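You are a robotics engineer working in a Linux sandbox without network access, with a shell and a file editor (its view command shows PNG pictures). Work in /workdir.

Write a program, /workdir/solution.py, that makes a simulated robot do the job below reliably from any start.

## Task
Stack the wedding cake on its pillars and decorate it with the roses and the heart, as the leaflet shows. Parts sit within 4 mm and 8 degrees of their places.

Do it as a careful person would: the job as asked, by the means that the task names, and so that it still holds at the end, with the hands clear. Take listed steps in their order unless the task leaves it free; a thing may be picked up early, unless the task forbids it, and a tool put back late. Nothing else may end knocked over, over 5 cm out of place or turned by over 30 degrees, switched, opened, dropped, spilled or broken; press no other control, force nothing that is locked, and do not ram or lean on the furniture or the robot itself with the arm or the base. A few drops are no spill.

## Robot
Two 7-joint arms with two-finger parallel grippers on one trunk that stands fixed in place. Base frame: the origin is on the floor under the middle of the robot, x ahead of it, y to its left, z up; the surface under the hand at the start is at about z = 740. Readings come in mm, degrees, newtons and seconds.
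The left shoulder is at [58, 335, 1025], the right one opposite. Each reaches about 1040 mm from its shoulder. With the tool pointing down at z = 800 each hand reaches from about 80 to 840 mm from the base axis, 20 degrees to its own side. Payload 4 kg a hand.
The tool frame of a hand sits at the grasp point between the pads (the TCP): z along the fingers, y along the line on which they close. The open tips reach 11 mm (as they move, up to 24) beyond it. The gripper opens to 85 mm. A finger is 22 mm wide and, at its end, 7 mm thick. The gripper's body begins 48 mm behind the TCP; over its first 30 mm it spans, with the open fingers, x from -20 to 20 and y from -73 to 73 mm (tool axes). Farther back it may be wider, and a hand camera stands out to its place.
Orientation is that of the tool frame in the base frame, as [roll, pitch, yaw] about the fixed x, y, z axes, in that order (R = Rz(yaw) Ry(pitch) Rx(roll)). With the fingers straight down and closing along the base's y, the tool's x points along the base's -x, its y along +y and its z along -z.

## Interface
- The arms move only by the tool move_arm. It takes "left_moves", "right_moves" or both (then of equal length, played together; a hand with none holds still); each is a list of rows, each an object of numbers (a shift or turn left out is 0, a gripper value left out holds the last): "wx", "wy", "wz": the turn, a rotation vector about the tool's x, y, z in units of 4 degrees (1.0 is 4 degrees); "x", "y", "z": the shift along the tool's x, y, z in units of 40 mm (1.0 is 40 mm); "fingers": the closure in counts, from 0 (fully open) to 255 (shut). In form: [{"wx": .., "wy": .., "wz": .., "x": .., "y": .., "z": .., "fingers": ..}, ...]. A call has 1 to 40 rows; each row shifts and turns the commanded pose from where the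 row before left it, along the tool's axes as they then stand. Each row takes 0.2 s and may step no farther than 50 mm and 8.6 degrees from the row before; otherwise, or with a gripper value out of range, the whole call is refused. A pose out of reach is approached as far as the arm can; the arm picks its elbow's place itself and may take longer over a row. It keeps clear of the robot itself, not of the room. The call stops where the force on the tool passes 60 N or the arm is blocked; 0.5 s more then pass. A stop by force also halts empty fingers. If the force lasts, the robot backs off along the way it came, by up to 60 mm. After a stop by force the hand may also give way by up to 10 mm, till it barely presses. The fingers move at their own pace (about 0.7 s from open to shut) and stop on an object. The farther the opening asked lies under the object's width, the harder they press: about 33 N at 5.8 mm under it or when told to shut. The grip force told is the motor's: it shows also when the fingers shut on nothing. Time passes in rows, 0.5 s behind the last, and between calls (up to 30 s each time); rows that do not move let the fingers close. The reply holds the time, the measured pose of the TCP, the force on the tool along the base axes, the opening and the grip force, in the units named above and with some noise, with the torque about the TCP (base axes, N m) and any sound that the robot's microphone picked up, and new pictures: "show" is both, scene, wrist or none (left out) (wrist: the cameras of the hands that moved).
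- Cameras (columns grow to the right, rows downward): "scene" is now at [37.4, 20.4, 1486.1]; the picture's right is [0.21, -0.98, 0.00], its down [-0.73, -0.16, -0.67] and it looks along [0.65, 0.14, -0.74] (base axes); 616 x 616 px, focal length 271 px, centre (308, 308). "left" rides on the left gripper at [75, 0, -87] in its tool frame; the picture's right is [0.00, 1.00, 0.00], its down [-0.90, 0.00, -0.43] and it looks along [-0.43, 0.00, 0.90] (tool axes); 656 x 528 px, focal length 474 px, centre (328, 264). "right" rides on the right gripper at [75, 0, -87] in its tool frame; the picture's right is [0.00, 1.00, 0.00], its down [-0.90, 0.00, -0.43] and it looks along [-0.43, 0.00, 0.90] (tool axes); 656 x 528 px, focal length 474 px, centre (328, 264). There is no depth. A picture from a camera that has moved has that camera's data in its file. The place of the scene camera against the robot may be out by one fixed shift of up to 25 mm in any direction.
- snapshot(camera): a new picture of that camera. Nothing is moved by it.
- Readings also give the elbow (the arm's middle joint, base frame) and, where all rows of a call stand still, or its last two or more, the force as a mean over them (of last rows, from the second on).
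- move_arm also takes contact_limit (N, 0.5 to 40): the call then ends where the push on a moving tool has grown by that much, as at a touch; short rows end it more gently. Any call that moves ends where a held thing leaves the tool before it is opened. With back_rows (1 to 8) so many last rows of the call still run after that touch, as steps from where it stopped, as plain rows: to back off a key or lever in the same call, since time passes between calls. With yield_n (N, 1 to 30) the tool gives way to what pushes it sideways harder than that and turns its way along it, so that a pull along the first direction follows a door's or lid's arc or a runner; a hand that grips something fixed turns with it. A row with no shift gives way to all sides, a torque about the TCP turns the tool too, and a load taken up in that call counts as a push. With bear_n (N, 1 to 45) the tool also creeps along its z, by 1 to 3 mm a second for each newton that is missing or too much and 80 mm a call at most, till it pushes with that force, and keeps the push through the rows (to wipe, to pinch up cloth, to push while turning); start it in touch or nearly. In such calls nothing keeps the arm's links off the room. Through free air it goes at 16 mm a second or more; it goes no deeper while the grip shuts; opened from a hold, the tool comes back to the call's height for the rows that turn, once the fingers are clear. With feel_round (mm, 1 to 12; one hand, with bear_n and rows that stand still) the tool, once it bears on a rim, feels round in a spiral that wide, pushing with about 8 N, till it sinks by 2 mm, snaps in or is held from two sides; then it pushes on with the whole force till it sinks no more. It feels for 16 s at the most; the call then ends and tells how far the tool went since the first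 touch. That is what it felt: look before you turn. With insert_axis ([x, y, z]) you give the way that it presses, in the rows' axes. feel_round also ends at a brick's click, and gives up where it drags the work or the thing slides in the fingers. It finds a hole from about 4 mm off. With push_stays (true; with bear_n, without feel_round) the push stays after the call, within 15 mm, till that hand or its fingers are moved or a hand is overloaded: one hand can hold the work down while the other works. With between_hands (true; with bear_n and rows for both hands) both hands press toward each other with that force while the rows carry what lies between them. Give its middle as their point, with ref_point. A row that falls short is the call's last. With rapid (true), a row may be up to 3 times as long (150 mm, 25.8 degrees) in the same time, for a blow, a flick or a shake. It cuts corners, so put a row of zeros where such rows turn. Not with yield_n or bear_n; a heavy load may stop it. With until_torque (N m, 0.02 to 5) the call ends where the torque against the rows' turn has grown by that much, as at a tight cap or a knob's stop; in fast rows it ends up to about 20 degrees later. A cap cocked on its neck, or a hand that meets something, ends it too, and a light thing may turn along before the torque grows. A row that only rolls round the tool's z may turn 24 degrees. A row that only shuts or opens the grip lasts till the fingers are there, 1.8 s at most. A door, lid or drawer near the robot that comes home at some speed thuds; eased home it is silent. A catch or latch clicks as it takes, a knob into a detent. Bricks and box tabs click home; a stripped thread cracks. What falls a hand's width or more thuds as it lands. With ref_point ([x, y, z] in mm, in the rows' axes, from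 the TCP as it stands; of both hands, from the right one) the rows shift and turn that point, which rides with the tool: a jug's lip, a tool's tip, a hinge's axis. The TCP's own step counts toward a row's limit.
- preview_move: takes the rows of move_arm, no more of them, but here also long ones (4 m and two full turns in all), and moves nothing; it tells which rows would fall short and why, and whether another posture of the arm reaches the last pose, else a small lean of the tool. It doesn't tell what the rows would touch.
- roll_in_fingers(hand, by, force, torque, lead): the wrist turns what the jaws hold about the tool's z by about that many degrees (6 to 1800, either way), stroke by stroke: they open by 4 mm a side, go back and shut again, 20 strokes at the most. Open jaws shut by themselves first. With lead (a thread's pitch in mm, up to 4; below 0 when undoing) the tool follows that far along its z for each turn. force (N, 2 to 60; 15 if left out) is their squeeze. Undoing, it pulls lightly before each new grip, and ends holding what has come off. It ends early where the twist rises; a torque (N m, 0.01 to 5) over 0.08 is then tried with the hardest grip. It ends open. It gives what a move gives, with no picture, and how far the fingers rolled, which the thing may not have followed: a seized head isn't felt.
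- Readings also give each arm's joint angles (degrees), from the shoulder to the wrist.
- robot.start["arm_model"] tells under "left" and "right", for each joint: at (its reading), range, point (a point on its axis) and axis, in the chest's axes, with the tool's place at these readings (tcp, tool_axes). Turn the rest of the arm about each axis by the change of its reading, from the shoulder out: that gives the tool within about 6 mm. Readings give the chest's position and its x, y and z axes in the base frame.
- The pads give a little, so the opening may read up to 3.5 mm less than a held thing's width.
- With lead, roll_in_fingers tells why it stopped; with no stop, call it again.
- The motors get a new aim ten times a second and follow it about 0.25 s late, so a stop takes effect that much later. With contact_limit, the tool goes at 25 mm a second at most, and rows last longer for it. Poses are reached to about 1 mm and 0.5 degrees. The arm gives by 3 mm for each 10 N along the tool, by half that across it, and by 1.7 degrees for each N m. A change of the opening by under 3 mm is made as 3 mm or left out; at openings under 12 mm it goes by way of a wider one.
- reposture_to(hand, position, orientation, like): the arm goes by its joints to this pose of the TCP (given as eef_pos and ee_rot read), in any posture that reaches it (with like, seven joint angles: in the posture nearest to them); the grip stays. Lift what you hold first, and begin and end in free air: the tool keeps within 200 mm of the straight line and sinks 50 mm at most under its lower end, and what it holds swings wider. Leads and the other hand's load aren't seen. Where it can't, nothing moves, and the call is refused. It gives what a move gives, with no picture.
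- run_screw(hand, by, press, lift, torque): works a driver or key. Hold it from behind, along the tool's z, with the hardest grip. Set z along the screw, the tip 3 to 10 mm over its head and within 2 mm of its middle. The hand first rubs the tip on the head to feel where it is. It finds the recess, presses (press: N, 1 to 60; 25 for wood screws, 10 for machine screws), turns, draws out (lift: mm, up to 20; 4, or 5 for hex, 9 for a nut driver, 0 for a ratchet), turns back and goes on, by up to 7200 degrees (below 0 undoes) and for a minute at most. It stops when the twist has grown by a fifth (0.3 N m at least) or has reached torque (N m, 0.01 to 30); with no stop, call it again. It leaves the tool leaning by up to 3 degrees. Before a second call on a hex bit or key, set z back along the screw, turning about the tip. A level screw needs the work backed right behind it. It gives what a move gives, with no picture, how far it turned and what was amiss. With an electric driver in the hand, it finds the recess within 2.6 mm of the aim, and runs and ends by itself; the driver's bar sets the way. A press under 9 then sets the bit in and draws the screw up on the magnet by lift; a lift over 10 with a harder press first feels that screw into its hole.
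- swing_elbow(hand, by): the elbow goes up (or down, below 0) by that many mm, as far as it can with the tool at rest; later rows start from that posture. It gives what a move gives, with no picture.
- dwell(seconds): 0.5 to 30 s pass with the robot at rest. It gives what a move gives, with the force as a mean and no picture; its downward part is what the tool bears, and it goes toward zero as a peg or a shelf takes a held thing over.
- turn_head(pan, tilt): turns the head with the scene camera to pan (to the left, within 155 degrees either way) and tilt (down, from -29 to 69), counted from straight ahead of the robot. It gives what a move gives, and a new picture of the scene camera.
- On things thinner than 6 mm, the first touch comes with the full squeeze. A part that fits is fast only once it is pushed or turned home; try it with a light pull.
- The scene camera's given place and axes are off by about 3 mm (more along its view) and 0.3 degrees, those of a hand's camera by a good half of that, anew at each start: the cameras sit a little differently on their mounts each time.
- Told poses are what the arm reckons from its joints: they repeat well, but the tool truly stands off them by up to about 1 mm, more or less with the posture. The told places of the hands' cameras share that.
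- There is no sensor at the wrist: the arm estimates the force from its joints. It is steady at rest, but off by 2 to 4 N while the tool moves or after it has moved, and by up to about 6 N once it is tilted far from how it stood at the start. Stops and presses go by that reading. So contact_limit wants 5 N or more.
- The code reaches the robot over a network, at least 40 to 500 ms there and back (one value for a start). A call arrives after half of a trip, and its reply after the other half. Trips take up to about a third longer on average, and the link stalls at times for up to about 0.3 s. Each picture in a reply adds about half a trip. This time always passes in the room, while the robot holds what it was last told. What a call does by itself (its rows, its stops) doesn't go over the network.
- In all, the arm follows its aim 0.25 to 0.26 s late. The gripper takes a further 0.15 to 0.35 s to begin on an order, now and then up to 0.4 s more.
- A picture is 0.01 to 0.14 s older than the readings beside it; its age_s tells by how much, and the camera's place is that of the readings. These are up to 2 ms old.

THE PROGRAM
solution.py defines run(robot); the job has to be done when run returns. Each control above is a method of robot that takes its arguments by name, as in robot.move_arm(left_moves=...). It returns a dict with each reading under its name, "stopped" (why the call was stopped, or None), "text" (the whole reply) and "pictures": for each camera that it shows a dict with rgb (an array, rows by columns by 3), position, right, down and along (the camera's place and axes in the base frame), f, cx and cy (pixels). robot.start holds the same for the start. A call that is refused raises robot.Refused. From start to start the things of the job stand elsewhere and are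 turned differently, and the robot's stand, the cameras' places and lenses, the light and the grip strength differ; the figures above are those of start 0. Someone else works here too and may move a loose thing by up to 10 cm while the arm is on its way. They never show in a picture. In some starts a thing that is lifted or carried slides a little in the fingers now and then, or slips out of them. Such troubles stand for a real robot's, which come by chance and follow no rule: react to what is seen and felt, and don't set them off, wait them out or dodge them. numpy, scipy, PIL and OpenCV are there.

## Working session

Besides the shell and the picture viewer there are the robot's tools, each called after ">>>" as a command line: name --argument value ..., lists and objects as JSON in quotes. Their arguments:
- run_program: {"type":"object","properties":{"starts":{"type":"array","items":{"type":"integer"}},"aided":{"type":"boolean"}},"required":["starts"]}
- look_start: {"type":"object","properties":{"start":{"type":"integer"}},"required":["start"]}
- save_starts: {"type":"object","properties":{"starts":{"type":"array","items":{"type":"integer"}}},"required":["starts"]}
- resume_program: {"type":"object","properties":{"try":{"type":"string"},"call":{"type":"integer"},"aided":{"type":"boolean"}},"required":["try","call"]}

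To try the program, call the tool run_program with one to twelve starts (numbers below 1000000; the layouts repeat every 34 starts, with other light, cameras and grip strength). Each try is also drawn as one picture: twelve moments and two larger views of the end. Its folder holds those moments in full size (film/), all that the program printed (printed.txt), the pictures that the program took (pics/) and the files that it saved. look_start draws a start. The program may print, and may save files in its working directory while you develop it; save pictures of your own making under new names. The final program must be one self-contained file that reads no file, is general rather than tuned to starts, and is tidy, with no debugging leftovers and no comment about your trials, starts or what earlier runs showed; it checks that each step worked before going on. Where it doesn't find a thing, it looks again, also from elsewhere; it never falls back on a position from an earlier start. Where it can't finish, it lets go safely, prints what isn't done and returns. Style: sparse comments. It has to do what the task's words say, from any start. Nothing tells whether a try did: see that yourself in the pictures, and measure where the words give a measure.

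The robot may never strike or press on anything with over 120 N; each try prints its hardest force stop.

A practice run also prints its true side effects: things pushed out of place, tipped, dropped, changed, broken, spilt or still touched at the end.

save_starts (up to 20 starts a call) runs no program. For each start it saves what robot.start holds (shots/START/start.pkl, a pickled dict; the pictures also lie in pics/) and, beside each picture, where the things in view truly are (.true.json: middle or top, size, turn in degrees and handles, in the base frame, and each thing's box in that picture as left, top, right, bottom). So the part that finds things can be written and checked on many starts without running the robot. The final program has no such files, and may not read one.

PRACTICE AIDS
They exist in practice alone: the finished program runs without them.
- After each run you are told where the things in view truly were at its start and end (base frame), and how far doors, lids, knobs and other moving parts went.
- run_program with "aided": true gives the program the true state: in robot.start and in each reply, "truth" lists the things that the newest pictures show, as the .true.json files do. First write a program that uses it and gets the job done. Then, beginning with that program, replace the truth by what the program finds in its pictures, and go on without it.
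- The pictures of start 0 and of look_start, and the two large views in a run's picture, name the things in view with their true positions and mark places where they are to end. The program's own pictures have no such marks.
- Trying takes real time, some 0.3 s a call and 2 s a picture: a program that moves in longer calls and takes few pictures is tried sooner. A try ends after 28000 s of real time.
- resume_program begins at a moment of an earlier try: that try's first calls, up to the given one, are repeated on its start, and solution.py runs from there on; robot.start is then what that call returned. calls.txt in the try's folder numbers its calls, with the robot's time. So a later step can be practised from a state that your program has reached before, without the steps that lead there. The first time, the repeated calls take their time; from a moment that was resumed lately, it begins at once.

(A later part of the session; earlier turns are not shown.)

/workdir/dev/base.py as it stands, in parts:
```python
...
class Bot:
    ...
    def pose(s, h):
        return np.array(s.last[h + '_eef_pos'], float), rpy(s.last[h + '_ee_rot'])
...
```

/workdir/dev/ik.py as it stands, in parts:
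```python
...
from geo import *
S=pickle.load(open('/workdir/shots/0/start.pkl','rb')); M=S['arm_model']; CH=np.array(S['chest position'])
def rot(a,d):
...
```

>>> run_program --starts '[0]' --aided true

```text
start 0: the program ran to its end; ended at 210 s after 130 calls; force stops 0; side effects: none; picture: runs/016_start0/film.png
truly, at the start (base frame, mm): bottom cake tier middle [667.0, 182.0, 781.0], turned -91.0 degrees; middle cake tier middle [586.0, 409.0, 773.0], turned -91.0 degrees; small cake tier middle [745.0, 425.0, 769.0], turned -95.0 degrees; long pillar middle [724.0, -12.0, 802.0], turned -93.0 degrees; short pillar middle [672.0, -10.0, 796.0], turned -93.0 degrees; sugar rose middle [568.0, -5.0, 781.0], turned -93.0 degrees; long pillar middle [722.0, -62.0, 802.0], turned -93.0 degrees; short pillar middle [670.0, -60.0, 796.0], turned -93.0 degrees; sugar rose middle [566.0, -55.0, 781.0], turned -93.0 degrees; long pillar middle [719.0, -112.0, 802.0], turned -93.0 degrees; short pillar middle [667.0, -110.0, 796.0], turned -93.0 degrees; sugar rose middle [563.0, -105.0, 781.0], turned -93.0 degrees; long pillar middle [717.0, -162.0, 802.0], turned -93.0 degrees; short pillar middle [665.0, -160.0, 796.0], turned -93.0 degrees; sugar rose middle [561.0, -155.0, 781.0], turned -93.0 degrees; large sugar rose middle [619.0, -33.0, 783.0], turned -93.0 degrees
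truly, at the end (base frame, mm): bottom cake tier middle [667.0, 182.0, 781.0], turned -91.0 degrees; middle cake tier middle [586.0, 409.0, 773.0], turned -91.0 degrees; small cake tier middle [766.0, 427.0, 769.0], turned -101.0 degrees; long pillar middle [724.0, -12.0, 802.0], turned -93.0 degrees; short pillar middle [672.0, -10.0, 796.0], turned -93.0 degrees; sugar rose middle [568.0, -5.0, 781.0], turned -93.0 degrees; long pillar middle [722.0, -62.0, 802.0], turned -93.0 degrees; short pillar middle [670.0, -60.0, 796.0], turned -93.0 degrees; sugar rose middle [566.0, -55.0, 781.0], turned -93.0 degrees; long pillar middle [719.0, -112.0, 802.0], turned -93.0 degrees; short pillar middle [667.0, -110.0, 796.0], turned -93.0 degrees; sugar rose middle [563.0, -105.0, 781.0], turned -93.0 degrees; long pillar middle [717.0, -162.0, 802.0], turned -93.0 degrees; short pillar middle [665.0, -160.0, 796.0], turned -93.0 degrees; sugar rose middle [561.0, -155.0, 781.0], turned -93.0 degrees; large sugar rose middle [619.0, -33.0, 783.0], turned -93.0 degrees
one row 75 73.9/2.6 73.9/2.2 73.9/1.7 | 76.9/6.8! 75.2/1.3 75.2/1.3 | 72.9/3.2 72.9/2.4 72.9/2.8 | 78.3/0.4! 76.9/10.9 84.8/0.1 | 75.2/1.4! 75.2/0.6 75.2/1.0 | 73.9/3.2 73.9/2.0 73.9/2.4 | 78.8/0.9! 78.8/0.1 75.2/1.2 | 73.9/3.0 73.9/2.7 73.9/2.7 [{'name': 'small cake tier', 'centre': [755.0, 426.0, 769.0], 'size': [81.0, 81.0, 59.0], 'yaw': -99.0, 'tilt': 0, 'foot_top_z': [740.0, 799.0]}]
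with move 75.2/1.3! 75.2/1.2 75.2/1.3 | 73.5/2.3 73.5/2.1 73.5/2.3 | 75.2/0.8! 75.2/1.4 75.2/0.7 | 72.9/2.9 72.9/3.2 72.9/3.3 | 75.2/1.6! 74.8/0.8 74.8/1.8 | 72.5/3.2 72.5/2.8 72.5/2.3 | 76.0/1.2! 76.0/1.1 76.0/1.1 | 73.9/2.6 73.9/2.4 73.9/2.4 [{'name': 'small cake tier', 'centre': [762.0, 426.0, 769.0], 'size': [81.0, 81.0, 59.0], 'yaw': -101.0, 'tilt': 0, 'foot_top_z': [740.0, 799.0]}]
one row 77 76.4/1.6 76.4/1.4 76.4/0.9 | 76.4/2.1 76.0/1.6 76.0/1.0 | 77.3/1.0! 77.7/0.5 77.7/1.0 | 76.0/1.0 76.0/1.6 76.0/1.2 | 76.9/0.1! 76.9/0.5 76.9/0.3 | 77.3/0.8 77.3/1.1 77.3/0.6 | 77.3/0.5 77.3/0.4 77.3/0.6 | 77.7/0.7 77.7/0.8 77.7/1.0 [{'name': 'small cake tier', 'centre': [766.0, 427.0, 769.0], 'size': [81.0, 81.0, 59.0], 'yaw': -101.0, 'tilt': 0, 'foot_top_z': [740.0, 799.0]}]
{'stopped': None, 'text': 'left hand would fall short: row 1 (row 1: joint 7 at its end (1 is at the shoulder); short by 72.0 mm and 0.0 degrees; no clear posture reaches the last pose from here; it does with the tool turned by [5.0, -30.0, 0.0] degrees about the base axes)', 'left hand would fall short': 'row 1 (row 1: joint 7 at its end (1 is at the shoulder); short by 72.0 mm and 0.0 degrees; no clear posture reaches the last pose from here; it does with the tool turned by [5.0, -30.0, 0.0] degrees about the base axes)'}
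[{'name': 'bottom cake tier', 'centre': [667.0, 182.0, 781.0], 'size': [224.0, 224.0, 82.0], 'yaw': -91.0, 'tilt': 0, 'foot_top_z': [740.0, 822.0]}, {'name': 'middle cake tier', 'centre': [586.0, 409.0, 773.0], 'size': [143.0, 143.0, 66.0], 'yaw': -91.0, 'tilt': 0, 'foot_top_z': [740.0, 806.0]}]
```

```bash
mkdir -p /workdir/dev/src; cd /workdir/dev/src
cat > a_model.py <<'EOF'
"""Builds the wedding cake in the leaflet's order. Lengths are in mm, angles in degrees."""
from dataclasses import dataclass
from functools import cached_property, lru_cache
from itertools import combinations, product

import cv2
import numpy as np
from scipy.optimize import least_squares
from scipy.spatial.transform import Rotation

UP = np.array([0.0, 0.0, 1.0])
DOWN = np.diag([-1.0, 1.0, -1.0])
SHOULDER = {"left": np.array([58.0, 335.0, 1025.0]), "right": np.array([58.0, -335.0, 1025.0])}
ARM_LENGTH = 712.0
HAND_LENGTH = 309.5
OPEN = 85.3
TABLE = 740.0
CAMERA_AT = np.array([75.0, 0.0, -87.4])
CAMERA_DIP = 64.5
CAMERA_AXES = np.array([[0.0, -0.9027, -0.4303], [1.0, 0.0, 0.0], [0.0, -0.4303, 0.9027]])


class Trouble(Exception):
    """A step did not work."""


# Geometry

def turn(axis, degrees):
    return Rotation.from_euler(axis, degrees, degrees=True).as_matrix()


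def wrap(degrees, period=360.0):
    return (degrees + period / 2) % period - period / 2


def bearing(vector):
    return np.degrees(np.arctan2(vector[1], vector[0]))


def ahead(heading):
    return turn("z", heading)[:, 0]


def leaning(heading, lean):
    """Fingers down and leaning toward the heading, with the camera on the rear side."""
    return turn("z", heading) @ turn("y", -lean) @ DOWN


class Pose:
    def __init__(self, p, R=np.eye(3)):
        self.p, self.R = np.array(p, float), R

    def __matmul__(self, other):
        return Pose(self.at(other.p), self.R @ other.R)

    def at(self, points):
        return self.p + np.asarray(points, float) @ self.R.T

    def inverse(self):
        return Pose(-self.R.T @ self.p, self.R.T)

    def moved(self, shift):
        return Pose(self.p + shift, self.R)

    def turn_to(self, other):
        return Rotation.from_matrix(self.R.T @ other.R).as_rotvec(degrees=True)

    def toward(self, other, share):
        part = Rotation.from_rotvec(self.turn_to(other) * share, degrees=True).as_matrix()
        return Pose(self.p + (other.p - self.p) * share, self.R @ part)

    def distance(self, other):
        return np.linalg.norm(other.p - self.p)

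    @property
    def yaw(self):
        return bearing(self.R[:, 0])

    @property
    def tilt(self):
        return np.degrees(np.arccos(min(1.0, self.R[2, 2])))


def upright(p, yaw):
    return Pose(p, turn("z", yaw))


def ring(radius, z, count):
    angles = np.arange(count) * 2 * np.pi / count
    return np.c_[radius * np.cos(angles), radius * np.sin(angles), np.full(count, z)]


def line(start, goal, step, twist=7.0, eased=False):
    """Poses from start to goal, both included."""
    rows = max(start.distance(goal) / step, np.linalg.norm(start.turn_to(goal)) / twist, 1)
    shares = np.linspace(0, 1, int(np.ceil(rows * (1.6 if eased else 1))) + 1)
    if eased:
        shares = (1 - np.cos(np.pi * shares)) / 2
    return [start.toward(goal, share) for share in shares]


# The hand

def fingertip(opening):
    """How far the tips stand beyond the TCP."""
    return np.sqrt(57.5 ** 2 - (37 - (OPEN - opening) / 2) ** 2) - 33


@lru_cache(maxsize=None)
def hand_points(opening):
    def box(x, y, z, step):
        axes = [np.linspace(lo, hi, int(np.ceil((hi - lo) / step)) + 1) for lo, hi in (x, y, z)]
        return np.stack(np.meshgrid(*axes), -1).reshape(-1, 3)

    pad, tip = opening / 2, fingertip(opening)
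    finger = np.vstack([box((-11, 11), (pad, pad + 8), (tip - 8, tip), 6),
                        box((-11, 11), (pad, pad + 12), (tip - 22, tip - 14), 8),
                        box((-12, 12), (pad, pad + 17), (tip - 36, tip - 29), 9),
                        box((-14, 14), (pad + 12, pad + 31), (tip - 57, tip - 45), 10),
                        box((-20, 20), (pad + 2, pad + 13), (tip - 50, tip - 39), 11),
                        box((-20, 20), (25, 45), (-66, -56), 11),
                        box((-12, 12), (50, 68), (-92, -60), 12)])
    wrist = [ring(46, z, 14) for z in range(-300, -110, 20)]
    return np.vstack([finger, finger * [1, -1, 1], *wrist,
                      box((-37, 37), (-43, 43), (-100, -70), 16),
                      box((48, 91), (-16, 16), (-106, -72), 12),
                      box((-60, 60), (-45, 45), (-150, -120), 18)])


def clearance(points, columns):
    """Least distance from the points to upright columns, given as rows of x, y, radius and top."""
    side = np.hypot(points[:, :1] - columns[:, 0], points[:, 1:2] - columns[:, 1]) - columns[:, 2]
    over = points[:, 2:] - columns[:, 3]
    return np.where((side > 0) & (over > 0), np.hypot(side, over), np.maximum(side, over)).min()


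def spare_reach(pose, hand="left"):
    return ARM_LENGTH - np.linalg.norm(pose.at([0, 0, -HAND_LENGTH]) - SHOULDER[hand])


def facing(point):
    """The heading from the left shoulder; the wrist turns far to the left of it, hardly to the right."""
    return bearing(point - SHOULDER["left"])


# The kit

@dataclass(frozen=True)
class Kind:
    """A part with a spike. Its origin lies where it meets the surface it stands in."""
    name: str
    radius: float
    height: float
    spike: float
    hole: float
    width: float
    opening: float
    grips: tuple

    def tool(self, grip):
        """The tool's pose on the part, from its lean and the place of the pads' front corner."""
        lean, past, level = grip
        R = leaning(0, lean)
        return Pose([past, 0, level] - R @ [-11, 0, fingertip(self.width)], R)

    def points(self):
        return np.vstack([[0, 0, -self.spike], ring(self.hole, 6 - self.spike, 4), ring(self.radius, 0, 8)])


LARGE_ROSE = Kind("large rose", 17.5, 26, 23, 3.0, 34, 48, ((15, 8.5, 10), (25, 9.5, 13.5)))
ROSE = Kind("rose", 13.5, 22, 23, 3.0, 26.5, 40, ((15, 8.5, 10), (25, 9, 13)))
LONG_PILLAR = Kind("long pillar", 10, 73, 31, 5.3, 14.6, 32, ((35, 11, 31), (28, 9, 26), (43, 11, 37)))
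SHORT_PILLAR = Kind("short pillar", 8.5, 53, 24, 4.5, 12, 28, ((35, 8, 18), (26, 5.5, 13.5), (43, 8, 22)))
HEART = Kind("heart", 20, 52, 22, 3.0, 41, 56, ((35, 14, 39), (45, 14, 43)))
ROSES = (LARGE_ROSE, ROSE)


@dataclass(eq=False)
class Site:
    """A hole for one kind of part."""
    kind: Kind
    u: float
    v: float
    filled: bool = False


@dataclass
class Mark:
    """Something on a stand that shows as a blob in a picture."""
    look: str
    point: np.ndarray
    size: float
    site: Site = None


class Stand:
    """A tier or the rack. Its place is the middle of its foot, and level the height it should rest at."""

    def __init__(self, name, height, radius, sites, bulk, beads=0):
        self.name, self.height, self.radius, self.sites = name, height, radius, sites
        self.bulk, self.beads = bulk, beads
        self.place, self.level = None, TABLE

    def hole(self, site):
        return self.place.at([site.u, site.v, self.height])

    def top(self):
        return self.place.at([0, 0, self.height])

    def marks(self):
        marks = [Mark("gold", point, 1.6) for point in ring(self.radius + 0.6, self.height - 7, self.beads)]
        for site in self.sites:
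            kind, point = site.kind, np.array([site.u, site.v, self.height])
            if not site.filled:
                marks.append(Mark("dark", point - 0.5 * UP, kind.hole, site))
            elif kind in ROSES:
                marks.append(Mark("red", point + 0.55 * kind.height * UP, kind.radius, site))
        return marks

    def columns(self, body=True, without=None):
        local = list(self.bulk) if body else []
        for site in self.sites:
            if site.filled and site is not without:
                top = self.height + site.kind.height
                spread = [(v, 4.5) for v in range(-16, 17, 4)] if site.kind is HEART else [(0, site.kind.radius)]
                local += [(site.u, site.v + v, radius, top) for v, radius in spread]
        return [(*self.place.at([u, v, 0])[:2], radius, self.place.p[2] + top) for u, v, radius, top in local]


def square(kind, half):
    return [Site(kind, u, v) for u in (half, -half) for v in (half, -half)]


def make_stands():
    cross = [Site(ROSE, u, v) for u, v in ((70, 0), (0, 70), (0, -70), (-70, 0))]
    rows = [Site(kind, u, v, True) for kind, u in ((ROSE, -78), (SHORT_PILLAR, 26), (LONG_PILLAR, 78))
            for v in (75, 25, -25, -75)]
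    return (Stand("bottom tier", 82, 90, [Site(LARGE_ROSE, 0, 0), *cross, *square(LONG_PILLAR, 36)],
                  [(0, 0, 112, 12), (0, 0, 92, 82)], beads=8),
            Stand("middle tier", 66, 55, square(SHORT_PILLAR, 21), [(0, 0, 72, 14), (0, 0, 57, 66)], beads=8),
            Stand("small tier", 59, 27, [Site(HEART, 0, 0)], [(0, 0, 41, 14), (0, 0, 29, 59)], beads=4),
            Stand("rack", 42, 100, [Site(LARGE_ROSE, -26, 50, True), Site(HEART, -26, -50, True), *rows],
                  [(u, v, 50, 42) for u in (-70, 0, 70) for v in (-67, 0, 67)]))


EOF
cat > b_vision.py <<'EOF'
# Seeing

def log_colour(picture):
    return np.log(cv2.GaussianBlur(picture["rgb"].astype(np.float32), (0, 0), 0.7) + 4)


def colour_cast(picture):
    """Most of a picture taken from above shows the grey table."""
    usable = (picture["rgb"].max(2) < 250) & (picture["rgb"].min(2) > 50)
    colour = log_colour(picture)[usable]
    return np.median(colour - colour[:, 1:2], axis=0)


def blobs(mask, least, most):
    count, labels, stats, _ = cv2.connectedComponentsWithStats(mask.astype(np.uint8))
    found = []
    for label in range(1, count):
        x, y, w, h, area = stats[label]
        if least <= area <= most and x > 0 and y > 0 and x + w < mask.shape[1] and y + h < mask.shape[0]:
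            rows, cols = np.nonzero(labels[y:y + h, x:x + w] == label)
            found.append(np.c_[cols + x, rows + y].astype(float))
    return found


class View:
    """A picture of the left hand's camera. Mount is the camera's true pose in the tool frame."""

    def __init__(self, picture, mount, cast):
        axes = np.stack([picture["right"], picture["down"], picture["along"]], 1)
        R = Rotation.from_matrix(axes @ CAMERA_AXES.T).as_matrix()
        self.tool = Pose(picture["position"] - R @ CAMERA_AT, R)
        self.eye = self.tool @ mount
        self.f, self.centre = picture["f"], np.array([picture["cx"], picture["cy"]]) - 0.5
        colour = log_colour(picture) - cast
        self.light = colour.mean(2)
        self.yellow = colour[..., 1] - colour[..., 2]
        self.red = colour[..., 0] - colour[..., 1] - self.yellow

    def project(self, points):
        local = (points - self.eye.p) @ self.eye.R
        return local[..., :2] / local[..., 2:] * self.f + self.centre

    def on_plane(self, pixels, z):
        rays = np.c_[(np.atleast_2d(pixels) - self.centre) / self.f, np.ones(len(np.atleast_2d(pixels)))]
        rays = rays @ self.eye.R.T
        return self.eye.p + rays * (z - self.eye.p[2]) / np.minimum(rays[:, 2:], -1e-3)

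    def scale(self, point):
        """Millimetres to a pixel at that point."""
        return (point - self.eye.p) @ self.eye.R[:, 2] / self.f

    def sample(self, channel, points):
        pixels = self.project(points).astype(np.float32).reshape(-1, points.shape[-2], 2)
        return cv2.remap(channel, pixels, None, cv2.INTER_LINEAR).reshape(points.shape[:-1] + channel.shape[2:])

    @cached_property
    def blobs(self):
        around = cv2.morphologyEx(self.light, cv2.MORPH_CLOSE, np.ones((55, 55), np.uint8))
        golden = cv2.morphologyEx(self.yellow, cv2.MORPH_TOPHAT, np.ones((33, 33), np.uint8))
        return {"dark": blobs((self.light < around - 0.53) & (self.red < 0.2), 6, 2500),
                "gold": blobs((golden > 0.21) & (self.light > np.log(38)), 3, 900),
                "red": blobs(cv2.morphologyEx(np.uint8(self.red > 0.24), cv2.MORPH_CLOSE, np.ones((3, 3))), 80, 40000)}

    def spots(self, look, size, z):
        """Pixels and places, at height z, of the blobs that have this look and radius."""
        found = []
        for blob in self.blobs[look]:
            pixel = blob.mean(0)
            point = self.on_plane(pixel, z)[0]
            if look == "dark":
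                narrow, wide = 2 * np.sqrt(np.abs(np.linalg.eigvalsh(np.cov(self.on_plane(blob, z)[:, :2].T))))
                fits = abs(wide - size - 0.3) < 0.85 and narrow > 0.72 * wide
            else:
                slant = np.cos(np.arctan(np.linalg.norm(pixel - self.centre) / self.f))
                share = np.sqrt(len(blob) / np.pi * slant) * self.scale(point) / size
                fits = 0.5 < share < 1.7 if look == "gold" else 0.8 < share < 1.15
            if fits:
                found.append((pixel, point))
        return found


@dataclass
class Match:
    view: View
    mark: Mark
    pixel: np.ndarray
    point: np.ndarray

    def misfit(self, place):
        point = place.at(self.mark.point)
        doubt = {"dark": 0.3, "gold": 0.45, "red": 1.5}[self.mark.look]
        return (self.view.project(point) - self.pixel) * self.view.scale(point) / doubt


def agreeing(matches, place):
    """The matches that agree with this place, one for each mark in each view."""
    points = place.at([match.mark.point for match in matches])
    gaps = np.linalg.norm(points[:, :2] - [match.point[:2] for match in matches], axis=1)
    best = {}
    for k in np.nonzero(gaps < 4.5)[0]:
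        match, key = matches[k], (id(matches[k].view), id(matches[k].mark))
        outward, sight = (points[k] - place.p)[:2], match.view.eye.p - points[k]
        hidden = match.mark.look == "gold" and outward @ sight[:2] < 0.2 * np.linalg.norm(outward) * np.linalg.norm(sight)
        if not hidden and gaps[k] < (4.5 if match.mark.look == "red" else 3.0) and gaps[k] < best.get(key, (9,))[0]:
            best[key] = (gaps[k], match)
    return [match for _, match in best.values()], sum(1 - gap / 10 for gap, _ in best.values())


def has_ribbon(view, stand, place):
    toward = bearing(view.eye.p - place.p)
    points = np.array([place.p + ahead(toward + a) * stand.radius + z * UP
                       for z in (19, 23, 27) for a in range(-60, 61, 20)])
    return (view.sample(view.red, points).reshape(3, -1).max(0) > 0.12).sum() >= 3


def identify(views, stand, guess, others=()):
    """Pairs blobs with the stand's marks. Of places that fit alike, the one nearest the guess is taken."""
    level = stand.level if guess is None else guess.p[2]
    matches, spots = [], {}
    for view, mark in product(views, stand.marks()):
        key = (id(view), mark.look, mark.size, mark.point[2])
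        if key not in spots:
            spots[key] = view.spots(mark.look, mark.size, level + mark.point[2])
        matches += [Match(view, mark, pixel, point) for pixel, point in spots[key]
                    if guess is None or np.linalg.norm((point - guess.p)[:2]) < 2 * stand.radius + 130]
    places = [] if guess is None else [(guess.yaw, match, match) for match in matches]
    for a, b in combinations(matches, 2):
        wanted, seen = (b.mark.point - a.mark.point)[:2], (b.point - a.point)[:2]
        if np.hypot(*wanted) > 15 and abs(np.hypot(*wanted) - np.hypot(*seen)) < 3:
            places.append((bearing(seen) - bearing(wanted), a, b))
    best = (0, None, [])
    for yaw, a, b in places:
        place = upright((a.point + b.point - turn("z", yaw) @ (a.mark.point + b.mark.point)) / 2, yaw)
        place.p[2] = level
        if any(np.linalg.norm((place.p - other.place.p)[:2]) < other.radius + stand.radius for other in others):
            continue
        found, score = agreeing(matches, place)
        swung = abs(wrap(yaw - (0 if guess is None else guess.yaw)))
        score -= swung / 150
        if guess is None or np.linalg.norm((place.p - guess.p)[:2]) > 12 or swung > 12:
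            enough = len(found) >= (2 if stand.beads == 4 else 4)
            if not enough or (stand.beads and len(found) < 6 and not has_ribbon(views[0], stand, place)):
                continue
            score -= 0.9
        if score > best[0]:
            best = (score, place, found)
    return best[1:]


def refine(matches, place, level, slack):
    """The place that fits the matches best; slack says how far height and tilt may be off."""
    def changed(q):
        return Pose(place.p + q[:3], Rotation.from_rotvec(q[3:], degrees=True).as_matrix() @ place.R)

    def misfits(q):
        expected = [(place.p[2] + q[2] - level) / slack, *(q[3:5] / (0.3 * slack)), q[5] / 3]
        return np.concatenate([*(match.misfit(changed(q)) for match in matches), expected])

    result = changed(least_squares(misfits, np.zeros(6), loss="soft_l1", f_scale=1.5).x)
    return result if slack > 2 else upright(result.p, result.yaw)


def fit_mount(matches, place, level):
    """The camera's mount and the stand's place, from its marks in several views, and what misfit is left."""
    def unpack(q):
        mount = Pose(CAMERA_AT + q[:3], CAMERA_AXES @ Rotation.from_rotvec(q[3:6], degrees=True).as_matrix())
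        return mount, upright(place.p + q[6:9], place.yaw + q[9])

    def misfits(q):
        mount, there = unpack(q)
        for match in matches:
            match.view.eye = match.view.tool @ mount
        return np.concatenate([*(match.misfit(there) for match in matches),
                               q[:3] / 1.2, q[3:6] / 0.15, [(there.p[2] - level) / 1.0]])

    result = least_squares(misfits, np.zeros(10), loss="soft_l1", f_scale=1.5)
    return *unpack(result.x), np.sqrt(np.mean(misfits(result.x) ** 2))


EOF
cat a_model.py b_vision.py > ../vm.py; cd /workdir; cat > /tmp/a.py <<'EOF'
import sys,pickle,json,time; sys.path.insert(0,'dev')
from vm import *
np.set_printoptions(precision=2,suppress=True,linewidth=170)
M0=Pose(CAMERA_AT,CAMERA_AXES)
for i in range(20):
    s=pickle.load(open(f'shots/{i}/start.pkl','rb')); p=s['pictures']['left']; v=View(p,M0,colour_cast(p))
    T={}
    for c in ('scene','left','right'):
        for x in json.load(open(f'shots/{i}/pics/000_{c}.true.json'))['things']: T.setdefault(x['name'],x)
    S=make_stands(); out=[]; t=time.time()
    for st,n in zip(S,('bottom cake tier','middle cake tier','small cake tier','large sugar rose')):
        pl,f=identify([v],st,None,[o for o in S if o.place is not None])
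        if pl is None: out.append('-'); continue
        st.place=refine(f,pl,740,0.7); q=st.place.at([-26,50,0]) if 'rose' in n else st.place.p
        out.append('%d %s %.1f'%(len(f),q[:2]-T[n]['centre'][:2],st.place.yaw-T[n]['yaw']-90))
    print(i,out,round(time.time()-t,1))
def L(r,n): return pickle.load(open(f'/workdir/runs/{r}_start0/{n}.pkl','rb'))[0]
s=pickle.load(open(f'shots/0/start.pkl','rb')); cast=colour_cast(s['pictures']['left'])
S=make_stands(); b=S[0]; b.place=upright([667,182,740],-1); ms=[]
for n in ['L%d'%i for i in range(11)]:
    v=View(L('006',n),M0,cast); pl,f=identify([v],b,b.place); ms+=f; print(n,len(f),[m.mark.look for m in f].count('gold'),v.tool.yaw-180)
m,pl,r=fit_mount(ms,b.place,740); print(m.p-CAMERA_AT,M0.turn_to(m),pl.p,pl.yaw,r)
for k in ('dark','gold'): print(k,np.array([x.misfit(pl) for x in ms if x.mark.look==k]).mean(0),np.array([x.misfit(pl) for x in ms if x.mark.look==k]).std(0))
EOF
python3 /tmp/a.py
```

```text
0 ['9 [2.74 3.03] -0.0', '-', '-', '-'] 0.4
1 ['11 [-2.93  2.2 ] -0.6', '6 [-2.22  3.11] -0.4', '-', '-'] 0.2
2 ['11 [ 0.61 -0.82] -0.4', '5 [ 1.7  -0.05] 0.3', '2 [3.05 0.1 ] 0.5', '-'] 0.5
3 ['11 [ 0.56 -0.94] -0.4', '4 [-0.2  -1.46] 0.0', '2 [ 0.08 -0.71] 1.5', '4 [ 0.93 -1.1 ] -0.2'] 0.2
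4 ['10 [1.53 1.13] -0.1', '6 [0.95 1.12] 0.2', '-', '-'] 0.2
5 ['11 [-1.33  1.  ] -0.2', '6 [-1.05  0.66] 0.3', '3 [-1.95  1.19] 0.4', '-'] 0.3
6 ['10 [-0.91  1.04] 0.5', '5 [-0.3   2.34] -0.3', '2 [-126.16 -517.21] 18.2', '-'] 0.4
7 ['10 [-0.45 -0.88] -0.4', '-', '-', '-'] 0.3
8 ['9 [-1.4  -1.05] 0.2', '5 [-0.32 -1.39] 0.1', '2 [-240.86 -406.29] -1.4', '-'] 0.7
9 ['11 [0.39 0.62] -0.5', '7 [ 0.52 -0.24] -0.0', '2 [0.2 0.3] 1.1', '-'] 0.2
10 ['11 [1.94 0.61] 0.1', '5 [ 0.98 -1.36] 0.4', '2 [-0.38 -1.5 ] 0.7', '-'] 0.7
11 ['9 [-0.82  0.79] -0.0', '-', '-', '-'] 0.1
12 ['10 [ 4.28 -3.36] -0.4', '-', '-', '4 [ 4.76 -5.  ] -0.1'] 0.4
13 ['9 [-1.32  0.07] 0.4', '4 [-1.35  0.98] -0.3', '-', '-'] 0.1
14 ['12 [ 2.64 -0.36] 0.1', '5 [ 2.66 -0.68] -0.0', '-', '4 [ 3.86 -1.46] -0.0'] 0.5
15 ['11 [ 1.   -0.32] 0.3', '7 [-0.46  1.06] -0.1', '-', '-'] 0.4
16 ['11 [ 2.03 -2.55] 0.1', '4 [ 2.68 -1.49] 0.4', '-', '-'] 0.2
17 ['10 [1.44 1.42] -0.3', '4 [0.38 0.32] 0.1', '-', '-'] 0.2
18 ['9 [ 2.26 -0.65] -0.4', '4 [ 2.94 -0.68] -0.2', '-', '-'] 0.3
19 ['10 [2.27 1.56] 0.1', '7 [3.15 2.61] -0.1', '-', '-'] 0.3
L0 9 0 -359.8317725054952
L1 9 0 -359.8509926431622
L2 9 0 -320.0944542289684
L3 9 0 -280.07982266816674
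L4 9 0 -29.905020227742085
L5 11 2 -30.232886806954866
L6 10 1 -359.6059175733069
L7 10 2 -0.06044242054056781
L8 10 1 -320.2950401099607
L9 12 3 -0.03593553222617629
L10 9 0 -0.011825360194052337
[ 0.6  -1.47  0.61] [ 0.11 -0.02 -0.  ] [667.74 182.82 740.3 ] -0.9623929868432918 0.47828235648623446
dark [ 0.02 -0.  ] [0.51 0.45]
gold [-0.22  0.13] [0.25 0.39]
```

```bash
cd /workdir; ls; ls dev dev/src; cat dev/src/a_model.py
```

```text
dev
pics
runs
shots
solution.py
start0
dev:
base.py
geo.py
ik.py
mont.py
src
up.py
vis0.py
vm.py

dev/src:
a_model.py
b_vision.py
"""Builds the wedding cake in the leaflet's order. Lengths are in mm, angles in degrees."""
from dataclasses import dataclass
from functools import cached_property, lru_cache
from itertools import combinations, product

import cv2
import numpy as np
from scipy.optimize import least_squares
from scipy.spatial.transform import Rotation

UP = np.array([0.0, 0.0, 1.0])
DOWN = np.diag([-1.0, 1.0, -1.0])
SHOULDER = {"left": np.array([58.0, 335.0, 1025.0]), "right": np.array([58.0, -335.0, 1025.0])}
ARM_LENGTH = 712.0
HAND_LENGTH = 309.5
OPEN = 85.3
TABLE = 740.0
CAMERA_AT = np.array([75.0, 0.0, -87.4])
CAMERA_DIP = 64.5
CAMERA_AXES = np.array([[0.0, -0.9027, -0.4303], [1.0, 0.0, 0.0], [0.0, -0.4303, 0.9027]])


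class Trouble(Exception):
    """A step did not work."""


# Geometry

def turn(axis, degrees):
    return Rotation.from_euler(axis, degrees, degrees=True).as_matrix()


def wrap(degrees, period=360.0):
    return (degrees + period / 2) % period - period / 2


def bearing(vector):
    return np.degrees(np.arctan2(vector[1], vector[0]))


def ahead(heading):
    return turn("z", heading)[:, 0]


def leaning(heading, lean):
    """Fingers down and leaning toward the heading, with the camera on the rear side."""
    return turn("z", heading) @ turn("y", -lean) @ DOWN


class Pose:
    def __init__(self, p, R=np.eye(3)):
        self.p, self.R = np.array(p, float), R

    def __matmul__(self, other):
        return Pose(self.at(other.p), self.R @ other.R)

    def at(self, points):
        return self.p + np.asarray(points, float) @ self.R.T

    def inverse(self):
        return Pose(-self.R.T @ self.p, self.R.T)

    def moved(self, shift):
        return Pose(self.p + shift, self.R)

    def turn_to(self, other):
        return Rotation.from_matrix(self.R.T @ other.R).as_rotvec(degrees=True)

    def toward(self, other, share):
        part = Rotation.from_rotvec(self.turn_to(other) * share, degrees=True).as_matrix()
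        return Pose(self.p + (other.p - self.p) * share, self.R @ part)

    def distance(self, other):
        return np.linalg.norm(other.p - self.p)

    @property
    def yaw(self):
        return bearing(self.R[:, 0])

    @property
    def tilt(self):
        return np.degrees(np.arccos(min(1.0, self.R[2, 2])))


def upright(p, yaw):
    return Pose(p, turn("z", yaw))


def ring(radius, z, count):
    angles = np.arange(count) * 2 * np.pi / count
    return np.c_[radius * np.cos(angles), radius * np.sin(angles), np.full(count, z)]


def line(start, goal, step, twist=7.0, eased=False):
    """Poses from start to goal, both included."""
    rows = max(start.distance(goal) / step, np.linalg.norm(start.turn_to(goal)) / twist, 1)
    shares = np.linspace(0, 1, int(np.ceil(rows * (1.6 if eased else 1))) + 1)
    if eased:
        shares = (1 - np.cos(np.pi * shares)) / 2
    return [start.toward(goal, share) for share in shares]


# The hand

def fingertip(opening):
    """How far the tips stand beyond the TCP."""
    return np.sqrt(57.5 ** 2 - (37 - (OPEN - opening) / 2) ** 2) - 33


@lru_cache(maxsize=None)
def hand_points(opening):
    def box(x, y, z, step):
        axes = [np.linspace(lo, hi, int(np.ceil((hi - lo) / step)) + 1) for lo, hi in (x, y, z)]
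        return np.stack(np.meshgrid(*axes), -1).reshape(-1, 3)

    pad, tip = opening / 2, fingertip(opening)
    finger = np.vstack([box((-11, 11), (pad, pad + 8), (tip - 8, tip), 6),
                        box((-11, 11), (pad, pad + 12), (tip - 22, tip - 14), 8),
                        box((-12, 12), (pad, pad + 17), (tip - 36, tip - 29), 9),
                        box((-14, 14), (pad + 12, pad + 31), (tip - 57, tip - 45), 10),
                        box((-20, 20), (pad + 2, pad + 13), (tip - 50, tip - 39), 11),
                        box((-20, 20), (25, 45), (-66, -56), 11),
                        box((-12, 12), (50, 68), (-92, -60), 12)])
    wrist = [ring(46, z, 14) for z in range(-300, -110, 20)]
    return np.vstack([finger, finger * [1, -1, 1], *wrist,
                      box((-37, 37), (-43, 43), (-100, -70), 16),
                      box((48, 91), (-16, 16), (-106, -72), 12),
                      box((-60, 60), (-45, 45), (-150, -120), 18)])


def clearance(points, columns):
    """Least distance from the points to upright columns, given as rows of x, y, radius and top."""
    side = np.hypot(points[:, :1] - columns[:, 0], points[:, 1:2] - columns[:, 1]) - columns[:, 2]
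    over = points[:, 2:] - columns[:, 3]
    return np.where((side > 0) & (over > 0), np.hypot(side, over), np.maximum(side, over)).min()


def spare_reach(pose, hand="left"):
    return ARM_LENGTH - np.linalg.norm(pose.at([0, 0, -HAND_LENGTH]) - SHOULDER[hand])


def facing(point):
    """The heading from the left shoulder; the wrist turns far to the left of it, hardly to the right."""
    return bearing(point - SHOULDER["left"])


# The kit

@dataclass(frozen=True)
class Kind:
    """A part with a spike. Its origin lies where it meets the surface it stands in."""
    name: str
    radius: float
    height: float
    spike: float
    hole: float
    width: float
    opening: float
    grips: tuple

    def tool(self, grip):
        """The tool's pose on the part, from its lean and the place of the pads' front corner."""
        lean, past, level = grip
        R = leaning(0, lean)
        return Pose([past, 0, level] - R @ [-11, 0, fingertip(self.width)], R)

    def points(self):
        return np.vstack([[0, 0, -self.spike], ring(self.hole, 6 - self.spike, 4), ring(self.radius, 0, 8)])


LARGE_ROSE = Kind("large rose", 17.5, 26, 23, 3.0, 34, 48, ((15, 8.5, 10), (25, 9.5, 13.5)))
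ROSE = Kind("rose", 13.5, 22, 23, 3.0, 26.5, 40, ((15, 8.5, 10), (25, 9, 13)))
LONG_PILLAR = Kind("long pillar", 10, 73, 31, 5.3, 14.6, 32, ((35, 11, 31), (28, 9, 26), (43, 11, 37)))
SHORT_PILLAR = Kind("short pillar", 8.5, 53, 24, 4.5, 12, 28, ((35, 8, 18), (26, 5.5, 13.5), (43, 8, 22)))
HEART = Kind("heart", 20, 52, 22, 3.0, 41, 56, ((35, 14, 39), (45, 14, 43)))
ROSES = (LARGE_ROSE, ROSE)


@dataclass(eq=False)
class Site:
    """A hole for one kind of part."""
    kind: Kind
    u: float
    v: float
    filled: bool = False


@dataclass
class Mark:
    """Something on a stand that shows as a blob in a picture."""
    look: str
    point: np.ndarray
    size: float
    site: Site = None


class Stand:
    """A tier or the rack. Its place is the middle of its foot, and level the height it should rest at."""

    def __init__(self, name, height, radius, sites, bulk, beads=0):
        self.name, self.height, self.radius, self.sites = name, height, radius, sites
        self.bulk, self.beads = bulk, beads
        self.place, self.level = None, TABLE

    def hole(self, site):
        return self.place.at([site.u, site.v, self.height])

    def top(self):
        return self.place.at([0, 0, self.height])

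    def marks(self):
        marks = [Mark("gold", point, 1.6) for point in ring(self.radius + 0.6, self.height - 7, self.beads)]
        for site in self.sites:
            kind, point = site.kind, np.array([site.u, site.v, self.height])
            if not site.filled:
                marks.append(Mark("dark", point - 0.5 * UP, kind.hole, site))
            elif kind in ROSES:
                marks.append(Mark("red", point + 0.55 * kind.height * UP, kind.radius, site))
        return marks

    def columns(self, body=True, without=None):
        local = list(self.bulk) if body else []
        for site in self.sites:
            if site.filled and site is not without:
                top = self.height + site.kind.height
                spread = [(v, 4.5) for v in range(-16, 17, 4)] if site.kind is HEART else [(0, site.kind.radius)]
                local += [(site.u, site.v + v, radius, top) for v, radius in spread]
        return [(*self.place.at([u, v, 0])[:2], radius, self.place.p[2] + top) for u, v, radius, top in local]


def square(kind, half):
    return [Site(kind, u, v) for u in (half, -half) for v in (half, -half)]


def make_stands():
    cross = [Site(ROSE, u, v) for u, v in ((70, 0), (0, 70), (0, -70), (-70, 0))]
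    rows = [Site(kind, u, v, True) for kind, u in ((ROSE, -78), (SHORT_PILLAR, 26), (LONG_PILLAR, 78))
            for v in (75, 25, -25, -75)]
    return (Stand("bottom tier", 82, 90, [Site(LARGE_ROSE, 0, 0), *cross, *square(LONG_PILLAR, 36)],
                  [(0, 0, 112, 12), (0, 0, 92, 82)], beads=8),
            Stand("middle tier", 66, 55, square(SHORT_PILLAR, 21), [(0, 0, 72, 14), (0, 0, 57, 66)], beads=8),
            Stand("small tier", 59, 27, [Site(HEART, 0, 0)], [(0, 0, 41, 14), (0, 0, 29, 59)], beads=4),
            Stand("rack", 42, 100, [Site(LARGE_ROSE, -26, 50, True), Site(HEART, -26, -50, True), *rows],
                  [(u, v, 50, 42) for u in (-70, 0, 70) for v in (-67, 0, 67)]))
```

```bash
cd /workdir; cat dev/src/b_vision.py
```

```text
# Seeing

def log_colour(picture):
    return np.log(cv2.GaussianBlur(picture["rgb"].astype(np.float32), (0, 0), 0.7) + 4)


def colour_cast(picture):
    """Most of a picture taken from above shows the grey table."""
    usable = (picture["rgb"].max(2) < 250) & (picture["rgb"].min(2) > 50)
    colour = log_colour(picture)[usable]
    return np.median(colour - colour[:, 1:2], axis=0)


def blobs(mask, least, most):
    count, labels, stats, _ = cv2.connectedComponentsWithStats(mask.astype(np.uint8))
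    found = []
    for label in range(1, count):
        x, y, w, h, area = stats[label]
        if least <= area <= most and x > 0 and y > 0 and x + w < mask.shape[1] and y + h < mask.shape[0]:
            rows, cols = np.nonzero(labels[y:y + h, x:x + w] == label)
            found.append(np.c_[cols + x, rows + y].astype(float))
    return found


class View:
    """A picture of the left hand's camera. Mount is the camera's true pose in the tool frame."""

    def __init__(self, picture, mount, cast):
        axes = np.stack([picture["right"], picture["down"], picture["along"]], 1)
        R = Rotation.from_matrix(axes @ CAMERA_AXES.T).as_matrix()
        self.tool = Pose(picture["position"] - R @ CAMERA_AT, R)
        self.eye = self.tool @ mount
        self.f, self.centre = picture["f"], np.array([picture["cx"], picture["cy"]]) - 0.5
        colour = log_colour(picture) - cast
        self.light = colour.mean(2)
        self.yellow = colour[..., 1] - colour[..., 2]
        self.red = colour[..., 0] - colour[..., 1] - self.yellow

    def project(self, points):
        local = (points - self.eye.p) @ self.eye.R
        return local[..., :2] / local[..., 2:] * self.f + self.centre

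    def on_plane(self, pixels, z):
        rays = np.c_[(np.atleast_2d(pixels) - self.centre) / self.f, np.ones(len(np.atleast_2d(pixels)))]
        rays = rays @ self.eye.R.T
        return self.eye.p + rays * (z - self.eye.p[2]) / np.minimum(rays[:, 2:], -1e-3)

    def scale(self, point):
        """Millimetres to a pixel at that point."""
        return (point - self.eye.p) @ self.eye.R[:, 2] / self.f

    def sample(self, channel, points):
        pixels = self.project(points).astype(np.float32).reshape(-1, points.shape[-2], 2)
        return cv2.remap(channel, pixels, None, cv2.INTER_LINEAR).reshape(points.shape[:-1] + channel.shape[2:])

    @cached_property
    def blobs(self):
        around = cv2.morphologyEx(self.light, cv2.MORPH_CLOSE, np.ones((55, 55), np.uint8))
        golden = cv2.morphologyEx(self.yellow, cv2.MORPH_TOPHAT, np.ones((33, 33), np.uint8))
        return {"dark": blobs((self.light < around - 0.53) & (self.red < 0.2), 6, 2500),
                "gold": blobs((golden > 0.21) & (self.light > np.log(38)), 3, 900),
                "red": blobs(cv2.morphologyEx(np.uint8(self.red > 0.24), cv2.MORPH_CLOSE, np.ones((3, 3))), 80, 40000)}

    def spots(self, look, size, z):
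        """Pixels and places, at height z, of the blobs that have this look and radius."""
        found = []
        for blob in self.blobs[look]:
            pixel = blob.mean(0)
            point = self.on_plane(pixel, z)[0]
            if look == "dark":
                narrow, wide = 2 * np.sqrt(np.abs(np.linalg.eigvalsh(np.cov(self.on_plane(blob, z)[:, :2].T))))
                fits = abs(wide - size - 0.3) < 0.85 and narrow > 0.72 * wide
            else:
                slant = np.cos(np.arctan(np.linalg.norm(pixel - self.centre) / self.f))
                share = np.sqrt(len(blob) / np.pi * slant) * self.scale(point) / size
                fits = 0.5 < share < 1.7 if look == "gold" else 0.8 < share < 1.15
            if fits:
                found.append((pixel, point))
        return found


@dataclass
class Match:
    view: View
    mark: Mark
    pixel: np.ndarray
    point: np.ndarray

    def misfit(self, place):
        point = place.at(self.mark.point)
        doubt = {"dark": 0.3, "gold": 0.45, "red": 1.5}[self.mark.look]
        return (self.view.project(point) - self.pixel) * self.view.scale(point) / doubt


def agreeing(matches, place):
    """The matches that agree with this place, one for each mark in each view."""
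    points = place.at([match.mark.point for match in matches])
    gaps = np.linalg.norm(points[:, :2] - [match.point[:2] for match in matches], axis=1)
    best = {}
    for k in np.nonzero(gaps < 4.5)[0]:
        match, key = matches[k], (id(matches[k].view), id(matches[k].mark))
        outward, sight = (points[k] - place.p)[:2], match.view.eye.p - points[k]
        hidden = match.mark.look == "gold" and outward @ sight[:2] < 0.2 * np.linalg.norm(outward) * np.linalg.norm(sight)
        if not hidden and gaps[k] < (4.5 if match.mark.look == "red" else 3.0) and gaps[k] < best.get(key, (9,))[0]:
            best[key] = (gaps[k], match)
    return [match for _, match in best.values()], sum(1 - gap / 10 for gap, _ in best.values())


def has_ribbon(view, stand, place):
    toward = bearing(view.eye.p - place.p)
    points = np.array([place.p + ahead(toward + a) * stand.radius + z * UP
                       for z in (19, 23, 27) for a in range(-60, 61, 20)])
    return (view.sample(view.red, points).reshape(3, -1).max(0) > 0.12).sum() >= 3


def identify(views, stand, guess, others=()):
    """Pairs blobs with the stand's marks. Of places that fit alike, the one nearest the guess is taken."""
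    level = stand.level if guess is None else guess.p[2]
    matches, spots = [], {}
    for view, mark in product(views, stand.marks()):
        key = (id(view), mark.look, mark.size, mark.point[2])
        if key not in spots:
            spots[key] = view.spots(mark.look, mark.size, level + mark.point[2])
        matches += [Match(view, mark, pixel, point) for pixel, point in spots[key]
                    if guess is None or np.linalg.norm((point - guess.p)[:2]) < 2 * stand.radius + 130]
    places = [] if guess is None else [(guess.yaw, match, match) for match in matches]
    for a, b in combinations(matches, 2):
        wanted, seen = (b.mark.point - a.mark.point)[:2], (b.point - a.point)[:2]
        if np.hypot(*wanted) > 15 and abs(np.hypot(*wanted) - np.hypot(*seen)) < 3:
            places.append((bearing(seen) - bearing(wanted), a, b))
    best = (0, None, [])
    for yaw, a, b in places:
        place = upright((a.point + b.point - turn("z", yaw) @ (a.mark.point + b.mark.point)) / 2, yaw)
        place.p[2] = level
        if any(np.linalg.norm((place.p - other.place.p)[:2]) < other.radius + stand.radius for other in others):
            continue
        found, score = agreeing(matches, place)
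        swung = abs(wrap(yaw - (0 if guess is None else guess.yaw)))
        score -= swung / 150
        if guess is None or np.linalg.norm((place.p - guess.p)[:2]) > 12 or swung > 12:
            enough = len(found) >= (2 if stand.beads == 4 else 4)
            if not enough or (stand.beads and len(found) < 6 and not has_ribbon(views[0], stand, place)):
                continue
            score -= 0.9
        if score > best[0]:
            best = (score, place, found)
    return best[1:]


def refine(matches, place, level, slack):
    """The place that fits the matches best; slack says how far height and tilt may be off."""
    def changed(q):
        return Pose(place.p + q[:3], Rotation.from_rotvec(q[3:], degrees=True).as_matrix() @ place.R)

    def misfits(q):
        expected = [(place.p[2] + q[2] - level) / slack, *(q[3:5] / (0.3 * slack)), q[5] / 3]
        return np.concatenate([*(match.misfit(changed(q)) for match in matches), expected])

    result = changed(least_squares(misfits, np.zeros(6), loss="soft_l1", f_scale=1.5).x)
    return result if slack > 2 else upright(result.p, result.yaw)


def fit_mount(matches, place, level):
    """The camera's mount and the stand's place, from its marks in several views, and what misfit is left."""
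    def unpack(q):
        mount = Pose(CAMERA_AT + q[:3], CAMERA_AXES @ Rotation.from_rotvec(q[3:6], degrees=True).as_matrix())
        return mount, upright(place.p + q[6:9], place.yaw + q[9])

    def misfits(q):
        mount, there = unpack(q)
        for match in matches:
            match.view.eye = match.view.tool @ mount
        return np.concatenate([*(match.misfit(there) for match in matches),
                               q[:3] / 1.2, q[3:6] / 0.15, [(there.p[2] - level) / 1.0]])

    result = least_squares(misfits, np.zeros(10), loss="soft_l1", f_scale=1.5)
    return *unpack(result.x), np.sqrt(np.mean(misfits(result.x) ** 2))
```

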